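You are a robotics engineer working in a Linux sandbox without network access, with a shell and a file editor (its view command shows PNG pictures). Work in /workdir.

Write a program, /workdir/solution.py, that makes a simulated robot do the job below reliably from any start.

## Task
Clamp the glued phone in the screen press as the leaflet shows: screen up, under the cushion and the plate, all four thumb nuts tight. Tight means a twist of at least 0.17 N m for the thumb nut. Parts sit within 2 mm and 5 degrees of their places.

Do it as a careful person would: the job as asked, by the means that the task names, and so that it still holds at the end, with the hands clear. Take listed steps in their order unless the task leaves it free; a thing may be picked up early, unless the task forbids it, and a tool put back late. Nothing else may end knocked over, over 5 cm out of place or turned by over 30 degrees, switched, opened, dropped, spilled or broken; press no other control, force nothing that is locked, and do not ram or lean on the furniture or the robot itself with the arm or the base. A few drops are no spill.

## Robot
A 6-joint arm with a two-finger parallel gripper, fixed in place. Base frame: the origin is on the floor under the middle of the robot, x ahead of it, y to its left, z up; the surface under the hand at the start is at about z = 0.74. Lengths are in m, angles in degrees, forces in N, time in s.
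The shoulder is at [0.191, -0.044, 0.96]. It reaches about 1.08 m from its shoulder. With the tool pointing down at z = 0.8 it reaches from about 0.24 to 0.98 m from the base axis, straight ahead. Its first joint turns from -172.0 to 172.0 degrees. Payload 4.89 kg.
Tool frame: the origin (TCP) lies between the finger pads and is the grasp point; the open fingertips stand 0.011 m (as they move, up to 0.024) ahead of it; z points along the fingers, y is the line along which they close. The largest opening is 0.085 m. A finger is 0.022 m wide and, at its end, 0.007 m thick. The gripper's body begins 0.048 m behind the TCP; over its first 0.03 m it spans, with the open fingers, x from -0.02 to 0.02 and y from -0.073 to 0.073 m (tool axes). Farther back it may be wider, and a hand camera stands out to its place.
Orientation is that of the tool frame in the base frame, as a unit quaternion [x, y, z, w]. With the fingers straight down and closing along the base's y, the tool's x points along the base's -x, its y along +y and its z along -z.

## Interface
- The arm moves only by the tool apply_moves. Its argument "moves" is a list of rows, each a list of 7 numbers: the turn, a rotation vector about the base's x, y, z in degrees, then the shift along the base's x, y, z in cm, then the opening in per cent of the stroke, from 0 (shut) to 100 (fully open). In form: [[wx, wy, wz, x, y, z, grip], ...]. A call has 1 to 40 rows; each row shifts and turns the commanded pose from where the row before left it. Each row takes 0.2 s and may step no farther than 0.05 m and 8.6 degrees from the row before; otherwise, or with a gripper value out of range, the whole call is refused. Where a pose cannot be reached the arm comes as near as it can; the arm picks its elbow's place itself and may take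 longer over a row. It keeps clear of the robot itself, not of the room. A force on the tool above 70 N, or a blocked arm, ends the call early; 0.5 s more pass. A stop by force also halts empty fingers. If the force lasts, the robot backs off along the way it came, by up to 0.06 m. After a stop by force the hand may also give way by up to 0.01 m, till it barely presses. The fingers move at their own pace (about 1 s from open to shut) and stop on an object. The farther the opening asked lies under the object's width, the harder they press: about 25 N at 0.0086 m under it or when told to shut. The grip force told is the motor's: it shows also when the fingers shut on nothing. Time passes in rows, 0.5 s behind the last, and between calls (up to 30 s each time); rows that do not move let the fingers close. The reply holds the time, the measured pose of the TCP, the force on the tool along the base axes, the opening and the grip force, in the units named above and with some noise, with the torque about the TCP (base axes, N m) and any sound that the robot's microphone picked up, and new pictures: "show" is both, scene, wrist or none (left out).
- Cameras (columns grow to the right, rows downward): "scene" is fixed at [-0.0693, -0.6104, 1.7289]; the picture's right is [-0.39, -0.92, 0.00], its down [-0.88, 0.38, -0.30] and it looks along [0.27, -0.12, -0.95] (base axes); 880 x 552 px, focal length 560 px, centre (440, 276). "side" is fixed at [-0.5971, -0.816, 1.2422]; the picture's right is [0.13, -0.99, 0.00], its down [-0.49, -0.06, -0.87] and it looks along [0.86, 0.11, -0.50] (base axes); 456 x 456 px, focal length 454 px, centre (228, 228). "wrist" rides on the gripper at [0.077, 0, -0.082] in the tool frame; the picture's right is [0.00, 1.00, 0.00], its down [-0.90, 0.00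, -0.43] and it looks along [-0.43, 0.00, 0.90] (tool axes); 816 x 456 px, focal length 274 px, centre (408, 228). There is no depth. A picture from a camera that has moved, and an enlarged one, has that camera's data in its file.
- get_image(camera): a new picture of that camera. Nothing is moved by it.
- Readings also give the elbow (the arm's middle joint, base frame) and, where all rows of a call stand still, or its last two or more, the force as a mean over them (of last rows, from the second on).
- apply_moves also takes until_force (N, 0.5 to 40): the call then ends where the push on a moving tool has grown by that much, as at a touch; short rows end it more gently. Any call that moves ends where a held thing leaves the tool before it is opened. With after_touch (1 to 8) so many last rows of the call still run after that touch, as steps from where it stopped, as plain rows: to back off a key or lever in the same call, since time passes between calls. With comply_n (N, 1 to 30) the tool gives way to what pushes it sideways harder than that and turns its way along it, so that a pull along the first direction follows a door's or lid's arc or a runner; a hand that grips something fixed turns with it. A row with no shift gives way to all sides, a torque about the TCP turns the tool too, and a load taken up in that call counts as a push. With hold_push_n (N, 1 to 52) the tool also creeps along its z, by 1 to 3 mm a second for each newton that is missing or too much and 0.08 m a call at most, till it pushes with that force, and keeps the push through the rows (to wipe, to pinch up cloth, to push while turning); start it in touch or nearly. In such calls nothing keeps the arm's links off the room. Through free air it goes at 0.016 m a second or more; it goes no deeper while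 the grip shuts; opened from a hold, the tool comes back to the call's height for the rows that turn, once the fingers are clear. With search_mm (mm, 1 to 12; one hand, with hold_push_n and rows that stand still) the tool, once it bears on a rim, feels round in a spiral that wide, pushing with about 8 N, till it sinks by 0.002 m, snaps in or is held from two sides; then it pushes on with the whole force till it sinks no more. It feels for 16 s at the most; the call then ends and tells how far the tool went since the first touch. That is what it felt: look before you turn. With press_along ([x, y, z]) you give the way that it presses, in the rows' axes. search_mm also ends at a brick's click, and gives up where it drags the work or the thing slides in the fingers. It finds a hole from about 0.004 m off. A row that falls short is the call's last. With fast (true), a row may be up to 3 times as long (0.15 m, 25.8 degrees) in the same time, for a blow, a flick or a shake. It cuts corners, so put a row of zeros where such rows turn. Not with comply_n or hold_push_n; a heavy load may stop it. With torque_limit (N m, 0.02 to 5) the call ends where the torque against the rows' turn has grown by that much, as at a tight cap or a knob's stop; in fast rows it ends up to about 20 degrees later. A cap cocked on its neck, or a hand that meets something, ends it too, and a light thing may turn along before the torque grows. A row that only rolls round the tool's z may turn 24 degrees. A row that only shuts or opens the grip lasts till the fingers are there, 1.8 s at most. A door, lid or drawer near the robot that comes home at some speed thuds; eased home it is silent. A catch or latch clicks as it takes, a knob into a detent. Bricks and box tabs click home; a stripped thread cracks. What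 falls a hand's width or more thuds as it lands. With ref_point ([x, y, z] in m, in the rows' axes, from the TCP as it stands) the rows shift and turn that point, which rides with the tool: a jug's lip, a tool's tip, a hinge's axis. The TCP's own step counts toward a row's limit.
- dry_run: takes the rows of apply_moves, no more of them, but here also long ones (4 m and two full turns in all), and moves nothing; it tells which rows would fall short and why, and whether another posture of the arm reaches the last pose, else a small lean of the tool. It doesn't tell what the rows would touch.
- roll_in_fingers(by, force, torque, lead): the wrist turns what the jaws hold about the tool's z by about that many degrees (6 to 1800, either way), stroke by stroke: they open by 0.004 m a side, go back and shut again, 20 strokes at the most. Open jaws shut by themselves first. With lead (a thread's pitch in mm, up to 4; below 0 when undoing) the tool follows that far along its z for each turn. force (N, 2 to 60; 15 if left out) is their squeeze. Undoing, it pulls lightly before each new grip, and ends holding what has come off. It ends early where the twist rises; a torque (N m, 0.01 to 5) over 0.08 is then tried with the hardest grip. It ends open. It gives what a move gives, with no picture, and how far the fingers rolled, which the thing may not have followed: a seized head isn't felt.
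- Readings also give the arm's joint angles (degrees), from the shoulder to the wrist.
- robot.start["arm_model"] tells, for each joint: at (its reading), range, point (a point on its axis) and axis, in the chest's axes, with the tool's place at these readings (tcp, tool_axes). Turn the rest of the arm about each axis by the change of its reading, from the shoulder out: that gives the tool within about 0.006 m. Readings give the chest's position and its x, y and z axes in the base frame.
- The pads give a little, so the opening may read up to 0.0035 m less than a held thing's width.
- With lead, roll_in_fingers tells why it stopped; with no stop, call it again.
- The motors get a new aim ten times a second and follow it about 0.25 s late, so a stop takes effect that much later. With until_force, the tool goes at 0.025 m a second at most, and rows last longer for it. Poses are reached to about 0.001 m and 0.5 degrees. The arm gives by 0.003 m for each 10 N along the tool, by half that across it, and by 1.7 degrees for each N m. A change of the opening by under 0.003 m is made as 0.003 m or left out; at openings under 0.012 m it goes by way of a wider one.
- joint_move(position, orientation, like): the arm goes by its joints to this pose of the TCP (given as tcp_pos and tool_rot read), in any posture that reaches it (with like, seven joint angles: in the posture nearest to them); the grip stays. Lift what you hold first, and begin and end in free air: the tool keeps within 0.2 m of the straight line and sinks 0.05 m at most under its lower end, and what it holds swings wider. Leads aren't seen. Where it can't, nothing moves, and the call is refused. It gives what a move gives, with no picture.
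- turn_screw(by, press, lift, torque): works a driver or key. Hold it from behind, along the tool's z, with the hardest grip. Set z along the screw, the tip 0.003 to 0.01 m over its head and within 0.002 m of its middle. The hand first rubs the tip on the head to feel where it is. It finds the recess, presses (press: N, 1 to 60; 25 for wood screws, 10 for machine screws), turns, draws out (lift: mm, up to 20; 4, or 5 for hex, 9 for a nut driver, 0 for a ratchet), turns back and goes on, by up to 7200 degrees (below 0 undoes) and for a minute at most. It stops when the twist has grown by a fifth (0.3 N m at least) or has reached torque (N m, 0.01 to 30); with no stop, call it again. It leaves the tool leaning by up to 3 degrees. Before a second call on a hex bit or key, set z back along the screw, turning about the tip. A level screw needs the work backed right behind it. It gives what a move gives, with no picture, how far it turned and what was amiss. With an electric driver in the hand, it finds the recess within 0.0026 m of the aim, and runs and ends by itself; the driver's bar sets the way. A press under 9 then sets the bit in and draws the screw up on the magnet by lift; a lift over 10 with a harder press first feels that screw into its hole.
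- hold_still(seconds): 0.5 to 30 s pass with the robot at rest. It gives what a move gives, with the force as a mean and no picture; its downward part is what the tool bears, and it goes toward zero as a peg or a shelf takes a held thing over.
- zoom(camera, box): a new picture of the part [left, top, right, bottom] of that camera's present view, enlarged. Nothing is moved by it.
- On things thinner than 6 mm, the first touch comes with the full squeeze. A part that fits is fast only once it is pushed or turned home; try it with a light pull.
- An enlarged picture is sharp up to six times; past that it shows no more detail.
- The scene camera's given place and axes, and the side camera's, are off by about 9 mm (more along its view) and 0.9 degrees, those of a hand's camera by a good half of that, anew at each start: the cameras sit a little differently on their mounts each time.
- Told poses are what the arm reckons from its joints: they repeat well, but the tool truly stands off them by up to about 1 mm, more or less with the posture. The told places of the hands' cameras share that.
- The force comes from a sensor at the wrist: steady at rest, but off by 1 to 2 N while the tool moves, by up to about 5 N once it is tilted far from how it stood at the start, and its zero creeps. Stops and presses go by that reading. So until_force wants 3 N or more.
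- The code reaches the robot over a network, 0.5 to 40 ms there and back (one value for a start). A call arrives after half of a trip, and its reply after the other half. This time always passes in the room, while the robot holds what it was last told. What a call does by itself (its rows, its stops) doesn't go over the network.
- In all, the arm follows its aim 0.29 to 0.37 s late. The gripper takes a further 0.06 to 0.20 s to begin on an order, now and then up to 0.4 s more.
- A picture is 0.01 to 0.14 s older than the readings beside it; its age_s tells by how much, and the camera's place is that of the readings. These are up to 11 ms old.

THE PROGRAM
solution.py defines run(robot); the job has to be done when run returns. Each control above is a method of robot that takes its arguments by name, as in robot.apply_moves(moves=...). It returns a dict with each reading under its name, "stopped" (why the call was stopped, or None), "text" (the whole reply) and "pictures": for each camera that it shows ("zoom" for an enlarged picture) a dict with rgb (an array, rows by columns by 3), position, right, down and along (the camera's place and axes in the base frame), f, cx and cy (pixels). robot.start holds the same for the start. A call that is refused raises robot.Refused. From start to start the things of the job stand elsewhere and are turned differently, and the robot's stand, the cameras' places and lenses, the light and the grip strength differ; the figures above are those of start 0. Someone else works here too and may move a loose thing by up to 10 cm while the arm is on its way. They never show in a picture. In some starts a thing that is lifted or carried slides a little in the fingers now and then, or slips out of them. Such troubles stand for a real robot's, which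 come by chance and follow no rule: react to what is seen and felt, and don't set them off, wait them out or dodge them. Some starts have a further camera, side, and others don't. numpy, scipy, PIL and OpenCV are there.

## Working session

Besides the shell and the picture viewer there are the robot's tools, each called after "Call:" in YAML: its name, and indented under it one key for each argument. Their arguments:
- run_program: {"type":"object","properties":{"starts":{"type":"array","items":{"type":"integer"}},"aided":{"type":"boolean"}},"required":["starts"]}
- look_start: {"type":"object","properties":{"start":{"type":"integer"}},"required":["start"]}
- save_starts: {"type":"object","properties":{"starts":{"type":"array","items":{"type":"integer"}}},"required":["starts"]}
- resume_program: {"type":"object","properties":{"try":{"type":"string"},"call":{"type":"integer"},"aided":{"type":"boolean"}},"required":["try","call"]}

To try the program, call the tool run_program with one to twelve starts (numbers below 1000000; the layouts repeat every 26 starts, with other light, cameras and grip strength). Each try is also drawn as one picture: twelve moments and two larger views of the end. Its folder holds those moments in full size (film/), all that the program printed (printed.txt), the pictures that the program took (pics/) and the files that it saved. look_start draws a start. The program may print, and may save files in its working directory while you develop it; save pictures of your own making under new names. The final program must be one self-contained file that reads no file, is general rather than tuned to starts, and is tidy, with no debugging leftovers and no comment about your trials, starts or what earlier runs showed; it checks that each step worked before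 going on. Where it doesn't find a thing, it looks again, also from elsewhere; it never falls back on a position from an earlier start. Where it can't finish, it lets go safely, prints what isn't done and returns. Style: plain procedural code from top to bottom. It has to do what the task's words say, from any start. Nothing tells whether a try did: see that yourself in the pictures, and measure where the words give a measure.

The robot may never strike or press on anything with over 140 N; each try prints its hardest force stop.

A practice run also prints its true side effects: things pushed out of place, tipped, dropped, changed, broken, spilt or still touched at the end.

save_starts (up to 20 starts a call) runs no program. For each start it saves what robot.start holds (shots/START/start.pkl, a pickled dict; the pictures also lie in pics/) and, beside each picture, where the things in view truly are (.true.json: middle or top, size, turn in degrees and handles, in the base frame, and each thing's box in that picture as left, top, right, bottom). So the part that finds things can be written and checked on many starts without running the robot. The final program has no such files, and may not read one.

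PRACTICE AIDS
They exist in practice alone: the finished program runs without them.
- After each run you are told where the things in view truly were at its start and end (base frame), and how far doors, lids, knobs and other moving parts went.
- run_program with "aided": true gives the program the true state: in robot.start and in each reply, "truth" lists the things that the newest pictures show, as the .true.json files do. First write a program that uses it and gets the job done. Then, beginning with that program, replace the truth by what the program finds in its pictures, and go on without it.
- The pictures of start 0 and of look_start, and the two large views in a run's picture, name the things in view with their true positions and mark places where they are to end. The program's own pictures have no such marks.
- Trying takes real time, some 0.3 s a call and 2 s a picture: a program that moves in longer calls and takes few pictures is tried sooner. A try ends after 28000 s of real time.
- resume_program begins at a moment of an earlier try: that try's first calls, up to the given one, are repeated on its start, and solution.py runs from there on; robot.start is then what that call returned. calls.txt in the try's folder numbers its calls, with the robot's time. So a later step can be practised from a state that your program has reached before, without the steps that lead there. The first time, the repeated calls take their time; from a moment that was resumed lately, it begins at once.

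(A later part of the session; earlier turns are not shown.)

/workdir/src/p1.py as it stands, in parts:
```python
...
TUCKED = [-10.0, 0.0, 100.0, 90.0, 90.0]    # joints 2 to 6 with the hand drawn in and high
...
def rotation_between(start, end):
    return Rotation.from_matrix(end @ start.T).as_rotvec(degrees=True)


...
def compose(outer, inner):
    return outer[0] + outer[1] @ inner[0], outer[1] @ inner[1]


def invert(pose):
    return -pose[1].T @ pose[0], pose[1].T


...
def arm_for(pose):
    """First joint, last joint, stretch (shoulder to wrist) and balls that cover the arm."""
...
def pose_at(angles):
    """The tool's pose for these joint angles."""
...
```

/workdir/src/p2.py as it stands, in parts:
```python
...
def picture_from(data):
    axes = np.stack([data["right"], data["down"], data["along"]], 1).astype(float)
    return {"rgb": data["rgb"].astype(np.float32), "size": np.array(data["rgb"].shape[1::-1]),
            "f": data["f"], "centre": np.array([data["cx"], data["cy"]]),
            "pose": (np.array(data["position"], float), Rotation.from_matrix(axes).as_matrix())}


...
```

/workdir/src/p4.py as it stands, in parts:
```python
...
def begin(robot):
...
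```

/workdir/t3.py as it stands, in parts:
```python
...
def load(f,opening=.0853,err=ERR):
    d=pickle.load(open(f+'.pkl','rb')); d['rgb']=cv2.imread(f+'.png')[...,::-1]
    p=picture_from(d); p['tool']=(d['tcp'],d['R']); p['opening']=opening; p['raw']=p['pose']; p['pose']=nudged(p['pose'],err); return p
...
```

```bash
        if pose and not (kind == "nut" and on_stud(pose)):
            return pose
    return None


def on_stud(pose):
    return any(apart(pose[0], stud_place(index)) < 0.004 for index in range(4))


def view_of(kind, pose):
    """A workable tool pose over the part, or as near as can be, from which the hand camera sees it."""
    points = np.array(corners(kind, pose))
    for back in np.arange(0, 0.4, 0.02):
        point = at_height(pose[0] + back * inward(pose[0]), TRAVEL + back / 3)
        turns = (0, 180) if back == 0 and kind != "nut" else range(0, 360, 30)
        views = [view for view in ((point, tool_axes(yaw_of(pose) + turn)) for turn in turns) if workable(view)]
        if views:
            return min(views, key=lambda view: effort(view) - 2 * in_view(camera_at(view), points).mean())
    raise Mishap(f"the {kind} is out of reach")


def scan_scene(picture, kinds):
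    note_clutter(picture)
    for kind in kinds:
        found = sightings(picture, kind, state["middle"], 0.5)
        state["seen"][kind] = [pose for score, pose in found if score > 0.7 * found[0][0]][:6]


def places_to_look(kind):
    """Where the part was seen last, then where the scene camera shows it as the arm
    moves aside, then where the hand camera shows it from high over the bench."""
    aside = [bearing(state["middle"] - state["hub"]) - 18 + turn for turn in (45, -45)]
    for swing in [None, joints()[0], *aside]:
        if swing in aside:
            if not clear_of_wall(pose_at([swing, *TUCKED, 0.0])):
                continue
            swing_to(swing)
        if swing is not None:
            scan_scene(scene_picture(), [kind])
        while state["seen"][kind]:
            yield state["seen"][kind].pop(0)
    for angle in range(0, 360, 72):
        travel(drawn_in(at_height(state["middle"] + 0.2 * direction(angle), 0.2), 0.0))
        for _, pose in sightings(wrist_picture(), kind, tool_pose()[0], 0.29)[:2]:
            yield pose


def clear_of_wall(pose):
    """The wall runs behind the boards."""
    return all((centre - foot) @ facing > radius - 0.15
               for foot, _, _, facing in state["boards"][:1] for centre, radius in arm_for(pose)[3])


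def find(kind):
    """Brings the empty hand over such a part and gives the part's pose."""
    tried = []
    for guess in places_to_look(kind):
        if any(apart(guess[0], place) < 0.04 for place in tried):
            continue
        tried.append(guess[0])
        rise()
        state["opening"] = STROKE
        go(view_of(kind, guess))
        picture = wrist_picture()
        note_clutter(picture)
        pose = spot(picture, kind, guess[0])
        if pose:
            state["seen"][kind] = [other for other in state["seen"][kind] if apart(other[0], pose[0]) > 0.022]
            state["seen"][kind].insert(0, pose)
            return pose
    raise Mishap(f"the {kind} can't be found")


def note_base(pose):
    """Keeps the press's pose, with its studs numbered as before."""
    yaw = yaw_of(pose)
    if state["base"] and abs(wrap(yaw - yaw_of(state["base"]))) > 90:
        yaw += 180
    state["base"] = lying(pose[0], yaw)
    state["seen"]["base"] = [state["base"]]


def look_at_press():
    """Measures the press from above with the empty hand, wherever it now stands. Gives the picture."""
    for _ in range(3):
        rise()
        state["opening"] = STROKE
        go(view_of("base", state["base"]))
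        picture = wrist_picture(corners("base", state["base"]))
        pose, share = fit(picture, edges_of("base"), state["base"], ON_BENCH, 0.006)
        if share > 0.5:
            note_base(pose)
            return picture
        note_base(find("base"))
    raise Mishap("the press can't be measured")


def calibrate():
    """Finds how the hand camera truly sits, the bench's height and the press's pose, from
    four views of the press and a light touch on its pad."""
    first_guess = state["seen"]["base"][:1]
    note_base(find("base"))
    views = []
    for roll, offset, height in ((0, (0, 0), 0.14), (120, (-0.02, 0.05), 0.1),
                                 (-30, (-0.02, -0.05), 0.1), (-120, (0, 0), 0.1)):
        middle = with_roll(at_height(state["base"][0], height), roll)
        travel(drawn_in(middle[0] + middle[1][:, :2] @ offset, roll))
        picture = wrist_picture(corners("base", state["base"]))
        pose, share = fit(picture, EDGES["base"], state["base"], ANYWHERE, 0.012)
        if share < 0.4:
            raise Mishap("the press isn't where it was seen")
        views.append((picture, mark_edges(picture, EDGES["base"], pose, 0.001)))
    solve_mount(views)
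    for guess in first_guess:
        if apart(guess[0], state["base"][0]) < 0.03:
            state["scene_error"] = state["scene_error"] + state["base"][0] - guess[0]
    touch = drawn_in(at_height(state["base"][0], TRAVEL), joints()[6])
    if apart(touch[0], state["base"][0]) < 0.015:
        state["opening"] = 0.0
        go(touch)
        pad = SEAT["phone"] + finger_length(0.0)
        go((at_height(touch[0], pad + 0.04), touch[1]))
        if feel_towards((at_height(touch[0], pad + 0.008), touch[1]), 0.003) or \
                not feel_towards((at_height(touch[0], pad - 0.008), touch[1]), 0.001):
            raise Mishap("the press's pad isn't at the height where it was seen")
        send(STILL)
        state["bench"] = tool_pose()[0][2] - pad + 0.0003 * state["reading"]["contact_force"][2]
        solve_mount(views)


def solve_mount(views):
    """Fits the camera's seat and the press's pose to all the views at once."""
    base = lying(state["base"][0], yaw_of(state["base"]))

    def base_for(values):
        return nudged(base, np.r_[values[6:8], 0, 0, 0, values[8]])

    def misfits(values):
        return [edge_misfit(dict(picture, pose=nudged(compose(picture["tool"], state["mount"]), values[:6])),
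                            base_for(values), marks) for picture, marks in views]

    values = np.zeros(9)
    for scale in (0.01, 0.002, 0.0006):
        values = solve(lambda trial: np.concatenate(misfits(trial)), values,
                       np.array([0.004] * 3 + [0.009] * 3 + [0.02, 0.02, 0.1]), scale, trust=120)
    if max(np.median(np.abs(errors)) for errors in misfits(values)) > 0.0007:
        raise Mishap("the views of the press don't agree")
    state["mount_error"] = values[:6]
    note_base(base_for(values))
E
cat > src/p4.py <<'E'


# ------------------------------------------------------------------- handling

def footprint(kind, pose, margin):
    """Points 5 mm apart that cover the part and a margin round it."""
    x, y = np.meshgrid(*[np.arange(-half - margin, half + margin + 0.001, 0.005) for half in SIZE[kind][:2]])
    return pose[0] + np.stack([x.ravel(), y.ravel()], 1) @ pose[1][:, :2].T


def others_at(points, kind, pose):
    """How much of these points things other than the part itself cover, in square centimetres."""
    outside = np.any(np.abs((points - pose[0]) @ pose[1][:, :2]) > np.array(SIZE[kind][:2]) + 0.007, 1)
    return 0.25 * np.sum(clutter_at(points) * outside)


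def grip_pose(kind, pose, turn, lean=0.0, along=0.0):
    """The tool pose that holds a part, with the tool's x axis turned so far from the part's."""
    axes = pose[1] @ tool_axes(turn, lean)
    tip_height = GRIP_HEIGHT[kind] + 0.011 * np.sin(np.radians(lean))
    reach = finger_length(GRIP_WIDTH[kind]) - (0.011 - tip_height) / np.cos(np.radians(lean))
    return pose[0] + pose[1] @ [along, 0, 0.011] - reach * axes[:, 2], axes


def grips_for(kind, pose, lean=0):
    """The workable ways to grip a part, each as turn, lean and shift along it."""
    if kind == "nut":
        ways = [(turn, lean, 0.0) for turn in range(0, 360, 15)]
    else:
        ways = [(turn, 0.0, along) for turn in (0, 180) for along in (0.0, 0.012, -0.012)[:1 if kind == "plate" else 3]]
    return [way for way in ways if approachable(grip_pose(kind, pose, *way))]


def grip_cost(kind, pose, way):
    tool = grip_pose(kind, pose, *way)
    x, y = np.meshgrid(np.arange(-0.015, 0.016, 0.005), GRIP_WIDTH[kind] / 2 + np.arange(0.005, 0.021, 0.005))
    fingers = np.vstack([tool[0] + np.outer(x, tool[1][:, 0]) + side * np.outer(y, tool[1][:, 1]) for side in (-1, 1)])
    return effort(tool) + 2 * others_at(fingers, kind, pose) + 60 * abs(way[2])


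def pick(kind, pose, ways):
    """Takes hold of a part in the best of these ways and lifts it."""
    way = min(ways, key=lambda option: grip_cost(kind, pose, option))
    rise()
    state["opening"] = GRIP_WIDTH[kind] + (0.022 if kind == "plate" else 0.014)
    go(above(grip_pose(kind, pose, *way)))
    clear = UP * (SIZE[kind][2] - GRIP_HEIGHT[kind] + 0.012)
    for _ in range(3):
        go(shifted(grip_pose(kind, pose, *way), clear), 0.0005)
        seen = measure(wrist_picture(corners(kind, pose)), kind, pose, 0.004)
        if not seen:
            raise Mishap(f"the {kind} is no longer where it was seen")
        moved = apart(seen[0], pose[0])
        pose = (seen[0], pose[1]) if kind == "nut" else seen
        if moved < 0.002:
            break
    tool = grip_pose(kind, pose, *way)
    go(shifted(tool, clear), 0.0004)
    if feel_towards(tool, 0.002) and tool_pose()[0][2] > tool[0][2] + 0.002:
        raise Mishap(f"the fingers met something beside the {kind}")
    set_opening(0.0)
    if abs(state["reading"]["gripper_width"] - GRIP_WIDTH[kind]) > 0.004:
        raise Mishap(f"the fingers didn't close on the {kind}")
    state["seen"][kind] = [other for other in state["seen"][kind] if apart(other[0], pose[0]) > 0.022]
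    position, axes = compose(invert(tool_pose()), pose)
    yaw = 0 if kind == "nut" or axes[0, 0] > 0 else 180
    state["held"] = kind, (position * [1, 0, 1], turned([0, -way[1], 0]) @ tool_axes(0))
    rise()


def held_pose():
    return compose(tool_pose(), state["held"][1])


def carrying(pose):
    """The tool pose that puts the held part at a pose."""
    return compose(pose, invert(state["held"][1]))


def check_held(picture):
    """Measures how the part now sits in the fingers."""
    kind, grip = state["held"]
    guess = compose(picture["tool"], grip)
    pose, share = fit(picture, EDGES[kind], guess, IN_HAND, 0.004)
    if share < 0.6:
        tries = [fit(picture, EDGES[kind], nudged(guess, np.array([x, 0, z, 0, tip, 0])), 2 * IN_HAND, 0.005)
                 for x in (0, -0.007, 0.007) for z in (0, -0.004) for tip in (0, -0.2, 0.2)]
        pose, share = max(tries + [(pose, share)], key=lambda result: result[1])
    if share < 0.4:
        raise Mishap(f"the {kind} doesn't sit well in the fingers")
    state["held"] = kind, compose(invert(picture["tool"]), pose)


def let_go():
    kind, state["held"] = state["held"][0], None
    set_opening(GRIP_WIDTH[kind] + (0.02 if kind == "plate" else 0.012))


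def put_down():
    """Sets the held part on a free place of the bench, well within reach."""
    kind, here = state["held"][0], held_pose()
    rise()
    places = [lying(here[0] + distance * direction(angle), yaw_of(here) + turn) for turn in (0, 40, -40)
              for distance in np.arange(0, 0.33, 0.04) for angle in range(0, 360, 20)]
    places.sort(key=lambda place: 0.25 * clutter_at(footprint(kind, place, 0.025)).sum() +
                10 * apart(place[0], here[0]) + 0.02 * abs(wrap(yaw_of(place) - yaw_of(here))))
    for place in places:
        if approachable(carrying(place)) and grips_for(kind, shifted(place, -0.03 * inward(place[0]))):
            break
    else:
        raise Mishap(f"there is no place to put the {kind} down")
    tool = carrying(place)
    go(above(tool))
    if not feel_towards(shifted(tool, 0.008 * UP), 0.004):
        feel_towards(shifted(tool, -0.004 * UP), 0.001, 3.0)
    let_go()
    state["seen"][kind].insert(0, place)
    rise()


def best_slide(kind, pose, good):
    """The shortest and least cluttered shift that brings a part to a good pose, with some to spare."""
    options, points = [], footprint(kind, pose, 0.01)
    for angle in range(-90, 91, 15):
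        way = direction(bearing(inward(pose[0])) + angle)
        length = next((length for length in np.arange(0.01, 0.26, 0.02) if good(shifted(pose, length * way))), None)
        if length is not None and good(shifted(pose, (length + 0.025) * way)):
            length += 0.025
            met = sum(others_at(points + gone * way, kind, pose) for gone in np.linspace(0, length, 6)[1:])
            options.append((met + 30 * length, length * way))
    if not options:
        raise Mishap(f"the {kind} can't be brought within reach")
    return min(options, key=lambda option: option[0])[1]


def drag_nearer(kind, pose):
    """Slides a flat part that is too far to grip: the shut fingers bear lightly on its top."""
    shift = best_slide(kind, pose, lambda place: grips_for(kind, place))
    top = pose[0] + SIZE[kind][2] * UP
    for lean in range(10, 51, 5):
        tools = [(top - axes @ [-0.007, 0, finger_length(0.0)], axes)
                 for axes in (tool_axes(heading, lean) for heading in range(0, 360, 10))]
        tools = [tool for tool in tools if approachable(tool) and approachable(shifted(tool, shift))]
        if tools:
            break
    else:
        raise Mishap(f"the {kind} is out of reach")
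    tool = min(tools, key=lambda option: effort(option) + 20 * arm_for(option)[2])
    rise()
    state["opening"] = STROKE
    go(above(tool))
    seen = measure(wrist_picture(corners(kind, pose)), kind, pose, 0.008)
    if not seen:
        raise Mishap(f"the {kind} is no longer where it was seen")
    tool = shifted(tool, (seen[0] - pose[0]) * [1, 1, 0])
    set_opening(0.0)
    go(shifted(tool, 0.012 * UP))
    if not feel_towards(shifted(tool, -0.006 * UP), 0.001):
        raise Mishap(f"the fingers didn't meet the {kind}")
    send(rows_through(route(shifted(tool_pose(), shift), 0.005)), hold_push_n=6, press_along=[0, 0, -1])
    state["seen"][kind] = [shifted(pose, shift)]
    rise()


def fetch(kind):
    """Finds a part, brings it nearer if it can't be gripped from straight above, and picks it up."""
    for _ in range(5):
        pose = find(kind)
        if kind == "nut":
            pose = pose[0], np.eye(3)
        ways = grips_for(kind, pose)
        if ways:
            return pick(kind, pose, ways)
        if kind != "nut":
            drag_nearer(kind, pose)
            continue
        ways = next(filter(None, (grips_for(kind, pose, lean) for lean in range(10, 46, 5))), None)
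        if not ways:
            break
        pick(kind, pose, ways)
        put_down()
    raise Mishap(f"the {kind} can't be brought within reach")


# ------------------------------------------------------------------ the press

def press_workable(base):
    """Whether the hand can turn all the way round over each stud."""
    return all(workable(with_roll(compose(base, (np.array([x, y, height]), np.eye(3)))[0], roll))
               for x, y in STUDS for height, roll in ((TRAVEL, -160), (0.07, -80), (0.07, 0), (0.07, 80), (0.07, 160)))


def ready_press():
    """Slides the press, by a stud or by the plate's handle, till all of its studs can be worked on."""
    for _ in range(5):
        base = state["base"]
        if press_workable(base):
            return
        shift = best_slide("base", base, press_workable)
        if "plate" in state["done"]:
            tools = [grip_pose("plate", shifted(base, SEAT["plate"] * UP), turn) for turn in (0, 180)]
        else:
            stud = max((stud_place(index, 0.038 + finger_length(0.0)) for index in range(4)), key=lambda at: at @ shift)
            tools = [(stud, tool_axes(heading)) for heading in range(0, 360, 30)]
        tools = [tool for tool in tools if approachable(tool) and approachable(shifted(tool, shift))]
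        if not tools:
            break
        tool = min(tools, key=effort)
        rise()
        state["opening"] = 0.036
        go(above(tool))
        if feel_towards(tool, 0.003):
            raise Mishap("the fingers met something on the press")
        set_opening(0.0)
        send(rows_through(route(shifted(tool, shift), 0.005)), until_force=35)
        set_opening(0.036)
        note_base(shifted(base, shift))
        look_at_press()
    raise Mishap("the press can't be brought within reach")


def seat_of(kind, turn=0):
    return lying(state["base"][0], yaw_of(state["base"]) + turn, SEAT[kind])


def lower_onto(seat, entry):
    """Lowers the held part into its seat; where it catches on the way in, the hand feels for the way."""
    tool = carrying(seat)
    go(above(tool))
    start = shifted(tool, (entry - height_of(seat) + 0.004) * UP)
    if feel_towards(start, 0.003):
        return False
    go(start, 0.0004)
    feel_towards(shifted(tool, -0.004 * UP), 0.001)
    if tool_pose()[0][2] > tool[0][2] + 0.0015:
        send(STILL * 2, hold_push_n=8, search_mm=4)
    return tool_pose()[0][2] < tool[0][2] + 0.002


def place(kind):
    """Puts the held part in the press. First a picture from beside the press shows both of them."""
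    side = 0.16 if kind == "plate" else 0.12
    for _ in range(3):
        options = [(turn, shifted(above(tool), sign * side * tool[1][:, 1]))
                   for turn, tool in ((turn, carrying(seat_of(kind, turn))) for turn in (0, 180))
                   for sign in (-1, 1) if approachable(tool)]
        options = [option for option in options if workable(option[1])]
        if not options:
            raise Mishap(f"the {kind} can't be brought over the press")
        turn, view = min(options, key=lambda option: effort(option[1]) + apart(option[1][0], tool_pose()[0]))
        travel(view)
        picture = wrist_picture()
        check_held(picture)
        picture["held"] = kind, compose(picture["tool"], state["held"][1])
        base, share = fit(picture, edges_of("base"), state["base"], ON_BENCH, 0.005)
        if share < 0.4 or max(map(apart, corners("base", base), corners("base", state["base"]))) > 0.003:
            raise Mishap("the press has been moved")
        if lower_onto(seat_of(kind, turn), STUD_TOP if kind == "plate" else 0.033):
            return let_go()
    raise Mishap(f"the {kind} doesn't go into the press")


def is_seated(kind):
    """Looks whether the part lies in its place in the press."""
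    state["done"].append(kind)
    try:
        picture = look_at_press()
    finally:
        state["done"].pop()
    seat = seat_of(kind)
    pose, share = fit(picture, SEATED[kind], seat, NEAR_SEAT, 0.004)
    if share > 0.5 and apart(pose[0], seat[0]) < 0.002 and abs(pose[0][2] - seat[0][2]) < 0.003 and \
            np.linalg.norm(rotation_between(pose[1], seat[1])) < 3:
        return True
    state["seen"][kind].insert(0, pose)
    return False


def put_in(kind):
    ready_press()
    fetch(kind)
    place(kind)
    if not is_seated(kind):
        raise Mishap(f"the {kind} doesn't lie right in the press")
    state["done"].append(kind)


# ------------------------------------------------------------------- the nuts

def over_stud(index, height, roll):
    """The tool pose that grips a nut on this stud, with the nut's underside at this height."""
    grip_height = GRIP_HEIGHT["nut"] + finger_length(GRIP_WIDTH["nut"])
    return with_roll(at_height(state["studs"][index], height + grip_height), roll)


def start_nut(index):
    """Puts the held nut on a stud and turns it till the thread has taken."""
    for _ in range(3):
        hover = with_roll(stud_place(index, TRAVEL), -ROLL_LIMIT)
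        travel(shifted(hover, -0.07 * hover[1][:, 0]))
        check_held(wrist_picture(corners("nut", held_pose())))
        guess = lying(stud_place(index), 0.0)
        stud, share = fit(wrist_picture([stud_place(index, STUD_TOP)]), STUD, guess, ON_BENCH, 0.0025)
        if share < 0.5:
            raise Mishap("the press has been moved")
        state["studs"][index] = stud[0]
        if lower_onto(lying(stud[0], yaw_of(hover), NUT_ON_TIP), STUD_TOP):
            break
    else:
        raise Mishap("the nut doesn't go onto its stud")
    here, axis = tool_pose(), held_pose()[0]
    turns = [turned(-UP * angle) for angle in np.arange(8, 2 * ROLL_LIMIT + 1, 8)]
    send(rows_through([compose((axis - turn @ axis, turn), here) for turn in turns]), hold_push_n=4)
    here = tool_pose()
    if not feel_towards(shifted(here, 0.004 * UP), 0.0005, 3.0):
        raise Mishap("the nut's thread didn't take")
    go(here)
    state["heights"][index] = NUT_ON_TIP - PITCH * 2 * ROLL_LIMIT / 360
    let_go()


def roll_rows(angle, sink=0.0):
    """Rows that only roll the tool about its own axis, and follow a thread down it."""
    count = int(abs(angle) / 23.5) + 1
    axis = tool_pose()[1][:, 2]
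    return [np.r_[angle * axis, sink * axis] / count] * count


def run_down(index):
    """Spins the nut down its stud, stroke by stroke, till it is just short of the plate."""
    while state["heights"][index] > SEAT["nut"] + 0.0005:
        height = state["heights"][index]
        send(roll_rows(-ROLL_LIMIT - joints()[6]))
        go(over_stud(index, height, -ROLL_LIMIT), 0.0006)
        set_opening(GRIP_WIDTH["nut"] - 0.005)
        if not holds("nut"):
            raise Mishap("the nut isn't between the fingers")
        start = joints()[6]
        angle = min(ROLL_LIMIT - start, 360 * (height - SEAT["nut"] - 0.0003) / PITCH)
        stopped = send(roll_rows(angle, PITCH * angle / 360), torque_limit=0.1)
        state["heights"][index] = SEAT["nut"] if stopped else height - PITCH * (joints()[6] - start) / 360
        set_opening(GRIP_WIDTH["nut"] + 0.01)


def reach_nut(index):
    """Brings the open fingers round the nut on this stud. Tells whether there is one."""
    for again in (False, True):
        if again:
            look_at_press()
        rise()
        state["opening"] = GRIP_WIDTH["nut"] + 0.014
        roll = np.clip(joints()[6], -ROLL_LIMIT, 0)
        go(with_roll(stud_place(index, TRAVEL), roll))
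        guess = lying(stud_place(index), 0.0, state["heights"][index])
        nut, share = fit(wrist_picture(corners("nut", guess)), EDGES["nut"], guess, ON_STUD, 0.004)
        if share > 0.5:
            state["studs"][index] = nut[0]
            tool = over_stud(index, state["heights"][index], roll)
            go(shifted(tool, 0.02 * UP), 0.0005)
            if feel_towards(tool, 0.003):
                raise Mishap("the fingers met something beside a nut")
            return True
    return False


def put_nut_on(index):
    if state["heights"][index] is not None and not reach_nut(index):
        state["heights"][index] = None
    if state["heights"][index] is None:
        look_at_press()
        ready_press()
        fetch("nut")
        start_nut(index)
    run_down(index)


def tighten(index, torque):
    """Turns a nut till the twist has risen to the torque. Gives how far it turned."""
    if not reach_nut(index):
        raise Mishap("a nut isn't on its stud")
    turn = 0.0
    for _ in range(4):
        state["reading"] = state["robot"].roll_in_fingers(by=330, force=15, torque=torque, lead=1000 * PITCH)
        turn += state["reading"]["fingers rolled"]
        state["heights"][index] = SEAT["nut"]
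        if "twist" in (state["reading"]["stopped"] or ""):
            return turn
    raise Mishap("a nut turns without getting tight")


# -------------------------------------------------------------------- the job

def make_safe():
    """Puts down what the hand holds, or else opens it a little, and lifts it clear."""
    if state["held"]:
        try:
            put_down()
        except Mishap as trouble:
            print(f"Putting a part down failed: {trouble}.")
    if state["held"]:
        feel_towards(shifted(tool_pose(), -height_of(held_pose()) * UP), 0.002)
        let_go()
    set_opening(min(STROKE, state["reading"]["gripper_width"] + 0.01))
    rise()


def attempt(step, *arguments):
    """Does a step, and after a mishap does it anew from a fresh look at the press."""
    for tries in range(6):
        try:
            if tries:
                make_safe()
                if step is not calibrate:
                    look_at_press()
            return step(*arguments)
        except (Mishap, state["robot"].Refused) as trouble:
            print(f"Mishap: {trouble}.")
    raise Mishap("it failed six times")


def begin(robot):
    start = robot.start
    chest = np.array(start["chest position"]), Rotation.from_matrix(np.array(start["chest axes"]).T).as_matrix()
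    state.clear()
    state.update(robot=robot, reading=start, chest=chest, hub=chest[0] + chest[1] @ start["arm_model"]["point"][0],
                 bench=0.74, opening=STROKE, held=None, base=None, done=[], seen={}, boards=[],
                 studs=[None] * 4, heights=[None] * 4, clutter=np.ones((281, 281), np.float32),
                 mount_error=np.zeros(6), scene_error=np.zeros(3))
    wrist = picture_from(start["pictures"]["wrist"])
    state["lens"] = {key: wrist[key] for key in ("size", "f", "centre")}
    state["mount"] = compose(invert(tool_pose()), wrist["pose"])


def survey():
    scene = scene_picture()
    state["middle"] = scene_middle(scene)
    survey_bench(scene)
    scan_scene(scene, SIZE)
    swing_to(bearing(state["middle"] - state["hub"]) - 18)


def run(robot):
    begin(robot)
    left = ["phone", "cushion", "plate", "nuts put on", "nuts tightened"]
    try:
        survey()
        attempt(calibrate)
        for kind in ("phone", "cushion", "plate"):
            attempt(put_in, kind)
            left.pop(0)
        for index in range(4):
            attempt(put_nut_on, index)
        left.pop(0)
        for index in range(4):
            attempt(tighten, index, SNUG)
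        # Tightening one nut eases the others, so go round till none of them gives any more.
        for _ in range(6):
            if max([attempt(tighten, index, TIGHT) for index in range(4)]) < 12:
                left.pop(0)
                break
    except (Mishap, robot.Refused) as trouble:
        print(f"Giving up: {trouble}.")
    try:
        make_safe()
        travel(drawn_in(at_height(tool_pose()[0], 0.2), 0.0))
    except (Mishap, robot.Refused) as trouble:
        print(f"The hand couldn't be lifted away: {trouble}.")
    print("Not done: " + ", ".join(left) + "." if left else "The phone is clamped and all four nuts are tight.")
E
cat >> src/p2.py <<'E'
E
sed -i 's/^IN_HAND = .*/&\nNEAR_SEAT = np.array([0.005, 0.005, 0.003, 0.02, 0.02, 0.1])\nON_STUD = np.array([0.01, 0.01, 0.0003, 1e-5, 1e-5, 1e-5])/; s/raise RuntimeError(/raise Mishap(/' src/p2.py
sed -i '/yaw = 0 if kind == "nut" or axes/d; s/position, axes = compose(invert(tool_pose()), pose)/position = compose(invert(tool_pose()), pose)[0]/' src/p4.py
cat > src/dev.py <<'E'


# ---- dev instrumentation
import functools, pickle, time as _time
_log = open('log.txt', 'w'); _depth = [0]; _n = [0]
def log(*a): print(f"{state.get('reading', {}).get('time_s', 0):7.1f}", '  ' * _depth[0], *a, file=_log, flush=True)
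def _f(x):
    if isinstance(x, tuple) and len(x) == 2 and isinstance(x[1], np.ndarray) and x[1].shape == (3, 3):
        t = min(tilt_of(x), 180 - tilt_of(x))
        return f"({x[0][0]:.4f},{x[0][1]:.4f},{x[0][2]:.4f} y{yaw_of(x):.1f} t{t:.1f})"
    if isinstance(x, (tuple, list)): return '[' + ' '.join(map(_f, x[:6])) + ']'
    if isinstance(x, dict): return 'pic' + str(x.get('n', ''))
    if isinstance(x, np.ndarray): return str(np.round(x, 4).tolist()) if x.size < 10 else f'<{len(x)}>'
    if isinstance(x, (float, np.floating)): return f'{x:.4g}'
    return getattr(x, '__name__', str(x))
def _trace(name, enter=True):
    fn = globals()[name]
    @functools.wraps(fn)
    def w(*a, **k):
        if enter: log(name, *map(_f, a))
        _depth[0] += 1
        try: r = fn(*a, **k)
        except Exception as e:
            log('!!', name, repr(e)[:200]); raise
        finally: _depth[0] -= 1
        if not enter: log(name, *map(_f, a), '->', _f(r))
        elif r is not None: log('<-', _f(r))
        return r
    globals()[name] = w
_fit, _send, _go, _wp, _sm, _ch = fit, send, go, wrist_picture, solve_mount, check_held
def wrist_picture(points=None):
    p = _wp(points); _n[0] += 1; p['n'] = _n[0]
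    cv2.imwrite(f'w{_n[0]:03d}.jpg', p['rgb'][..., ::-1].astype(np.uint8), [cv2.IMWRITE_JPEG_QUALITY, 97])
    pickle.dump(({k: v for k, v in p.items() if k != 'rgb'}, {k: v for k, v in state.items() if k not in ('robot', 'reading', 'clutter')}), open(f'w{_n[0]:03d}.pkl', 'wb'))
    return p
def fit(picture, edges, guess, slack, reach):
    pose, share = _fit(picture, edges, guess, slack, reach)
    d = compose(invert(guess), pose)
    log(f"fit w{picture.get('n')} e{len(edges)} s{slack[2]:g} share {share:.2f} d", np.round(d[0] * 1e3, 1), np.round(Rotation.from_matrix(d[1]).as_rotvec(degrees=True), 1), _f(pose))
    return pose, share
def send(rows, **o):
    r = _send(rows, **o); q = state['reading']
    if o or r: log('send', len(rows), o, _f(tool_pose()), 'F', q['contact_force'], 'w', q['gripper_width'], (r or '')[:70])
    return r
def go(end, within=0.003):
    t = state['reading']['time_s']; c = state.get('calls', 0); _go(end, within); h = tool_pose()
    log('go', _f(end), 'miss', np.round((h[0] - end[0]) * 1e3, 1), round(float(np.linalg.norm(rotation_between(h[1], end[1]))), 2), f"{state['reading']['time_s'] - t:.1f}s j7 {joints()[6]:.0f} cl {clearance(end):.3f}")
def solve_mount(v):
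    _sm(v); log('mount', np.round(state['mount_error'] * 1e3, 2), 'bench', round(state['bench'], 5), _f(state['base']))
def check_held(p):
    _ch(p); log('held', _f(state['held'][1]), 'w', state['reading']['gripper_width'])
for _name in 'survey calibrate swing_to find pick put_down drag_nearer ready_press place is_seated put_in start_nut run_down reach_nut put_nut_on tighten make_safe look_at_press lower_onto'.split(): _trace(_name)
for _name in 'sightings best_slide'.split(): _trace(_name, False)
_run = run
def run(robot):
    t = _time.time(); _run(robot); print(f"sim {state['reading']['time_s']:.0f}s real {_time.time() - t:.0f}s pics {_n[0]}")
E
cat > mk.sh <<'E'
#!/bin/sh
cd /workdir
cat src/p1.py src/p2.py src/p3.py src/p4.py > solution.py
[ "$1" = dev ] && cat src/dev.py >> solution.py
[ -n "$2" ] && cat "$2" >> solution.py
python3 -m py_compile solution.py && wc -l solution.py
E
chmod +x mk.sh; ./mk.sh dev; python3 -m pyflakes solution.py 2>&1 | head; grep -n "fingers rolled" -r runs/007_start6/calls.txt | head -2; head -c 600 runs/007_start6/calls.txt
```

```text
1394 solution.py
python3.13: No module named pyflakes
1 1.9 s apply_moves
2 4.7 s apply_moves
3 5.7 s apply_moves
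4 6.5 s apply_moves
5 7.6 s apply_moves
6 9.7 s apply_moves
7 10.7 s apply_moves
8 12.0 s apply_moves
9 12.0 s zoom
10 14.7 s apply_moves
11 15.5 s apply_moves
12 16.6 s apply_moves
13 16.6 s zoom
14 21.1 s apply_moves
15 24.2 s apply_moves
16 25.5 s apply_moves
17 26.5 s apply_moves
18 27.8 s apply_moves
19 28.8 s apply_moves
20 28.9 s zoom
21 31.1 s apply_moves
22 32.1 s apply_moves
23 33.0 s apply_moves
24 34.0 s apply_moves
25 36.1 s apply_moves
26 37.1 s apply_moves
27 38.4 s apply_moves
28 38.4 s zoom
29 40.5 s apply_moves
30 41
```

```bash
cd /workdir && cat > t6.py <<'E'
import pickle,types
exec(open('src/p1.py').read()+open('src/p2.py').read()+open('src/p3.py').read()+open('src/p4.py').read())
S=[pickle.load(open(f'shots/{i}/start.pkl','rb')) for i in range(26)]
for a in (1,6):
    begin(types.SimpleNamespace(start=S[a]))
    for b in (0,1,7,18):
        p=pose_at(S[b]['joint angles']); print(a,b,np.round(p[0]-S[b]['tcp_pos'],4),np.round(rotation_between(p[1],Rotation.from_quat(S[b]['tool_rot']).as_matrix()),2),np.round(arm_for(p)[:2],1),S[b]['joint angles'][0::6])
print([np.round(compose(invert((np.array(s['tcp_pos']),Rotation.from_quat(s['tool_rot']).as_matrix())),picture_from(s['pictures']['wrist'])['pose'])[0],4).tolist() for s in S[:8]])
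print(pose_at([0,*TUCKED,0]))
E
python3 t6.py
```

```text
1 0 [0.0003 0.0003 0.0001] [-0.03 -0.1  -0.14] [-108.7 -108.7] [-108.7, -108.7]
1 1 [-0.0005  0.     -0.0007] [0.02 0.03 0.1 ] [-143. -143.] [74.2, 74.2]
1 7 [ 0.      0.0001 -0.0001] [-0.01  0.02 -0.13] [2.1 2.1] [2.1, 2.1]
1 18 [-0.0003  0.0001 -0.0002] [-0.    0.   -0.02] [62.7 62.7] [62.7, 62.7]
6 0 [0.0003 0.0003 0.0003] [-0.03 -0.09 -0.11] [-108.7 -108.7] [-108.7, -108.7]
6 1 [-0.0007  0.0001 -0.0005] [0.02 0.02 0.12] [-143. -143.] [74.2, 74.2]
6 7 [0.0002 0.0001 0.0001] [-0.01  0.02 -0.11] [2.1 2.1] [2.1, 2.1]
6 18 [-0.0002  0.0003  0.    ] [ 0.   -0.    0.01] [62.7 62.7] [62.7, 62.7]
[[0.0772, -0.0005, -0.081], [0.0769, 0.0006, -0.0808], [0.0768, 0.0, -0.081], [0.0771, -0.0005, -0.081], [0.0764, -0.0002, -0.081], [0.077, -0.0005, -0.0812], [0.0767, 0.0002, -0.0809], [0.0764, -0.0004, -0.081]]
(array([0.47812015, 0.13417495, 1.13674062]), array([[-9.99999995e-01,  8.98004993e-05, -3.64284143e-05],
       [ 8.97999243e-05,  9.99999996e-01,  1.57867991e-05],
       [ 3.64298318e-05,  1.57835277e-05, -9.99999999e-01]]))
```

Call:
run_program:
  starts: [6,1]

```text
start 6: the program ran to its end; ended at 1015 s after 479 calls; force stops 0; side effects: none; picture: runs/008_start6/film.png
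truly, at the start (base frame, m): press base middle [0.435, -0.476, 0.767], turned -42.0 degrees; glued phone middle [0.449, -0.673, 0.745], turned -150.0 degrees; press cushion middle [0.684, -0.634, 0.744], turned 101.0 degrees; press plate middle [0.546, -0.222, 0.756], turned -44.0 degrees; thumb nut middle [0.653, -0.438, 0.747], turned 128.0 degrees; thumb nut middle [0.592, -0.525, 0.747], turned -71.0 degrees; thumb nut middle [0.697, -0.316, 0.747], turned -144.0 degrees; thumb nut middle [0.688, -0.263, 0.747], turned 121.0 degrees
truly, at the end (base frame, m): press base middle [0.435, -0.475, 0.767], turned -42.0 degrees; glued phone middle [0.435, -0.475, 0.762], turned 138.0 degrees; press cushion middle [0.435, -0.475, 0.771], turned 137.0 degrees; press plate middle [0.435, -0.475, 0.792], turned -43.0 degrees; thumb nut middle [0.518, -0.491, 0.791], turned 64.0 degrees; thumb nut middle [0.412, -0.394, 0.791], turned -140.0 degrees; thumb nut middle [0.459, -0.556, 0.791], turned 116.0 degrees; thumb nut middle [0.352, -0.459, 0.791], turned 170.0 degrees
Mishap: the nut is no longer where it was seen.
Mishap: the nut slipped out of the fingers.
The phone is clamped and all four nuts are tight.
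sim 1015s real 1698s pics 57

start 1: the program ran to its end; ended at 16 s after 7 calls; force stops 0; side effects: none; picture: runs/008_start1/film.png
truly, at the start (base frame, m): press base middle [0.111, -0.688, 0.767], turned 65.0 degrees; glued phone middle [-0.06, -0.835, 0.745], turned -102.0 degrees; press cushion middle [0.095, -0.94, 0.744], turned -154.0 degrees; press plate middle [0.221, -0.475, 0.756], turned 173.0 degrees; thumb nut middle [0.181, -0.821, 0.747], turned 16.0 degrees; thumb nut middle [0.341, -0.713, 0.747], turned -130.0 degrees; thumb nut middle [0.27, -0.819, 0.747], turned 62.0 degrees; thumb nut middle [0.312, -0.852, 0.747], turned 48.0 degrees
truly, at the end (base frame, m): press base middle [0.111, -0.688, 0.767], turned 65.0 degrees; glued phone middle [-0.06, -0.835, 0.745], turned -102.0 degrees; press cushion middle [0.095, -0.94, 0.744], turned -154.0 degrees; press plate middle [0.221, -0.475, 0.756], turned 173.0 degrees; thumb nut middle [0.181, -0.821, 0.747], turned 16.0 degrees; thumb nut middle [0.341, -0.713, 0.747], turned -130.0 degrees; thumb nut middle [0.27, -0.819, 0.747], turned 62.0 degrees; thumb nut middle [0.312, -0.852, 0.747], turned 48.0 degrees
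Giving up: it found no way there; nothing moved.
The hand couldn't be lifted away: the arm doesn't reach a pose.
Not done: phone, cushion, plate, nuts put on, nuts tightened.
sim 16s real 24s pics 0
```

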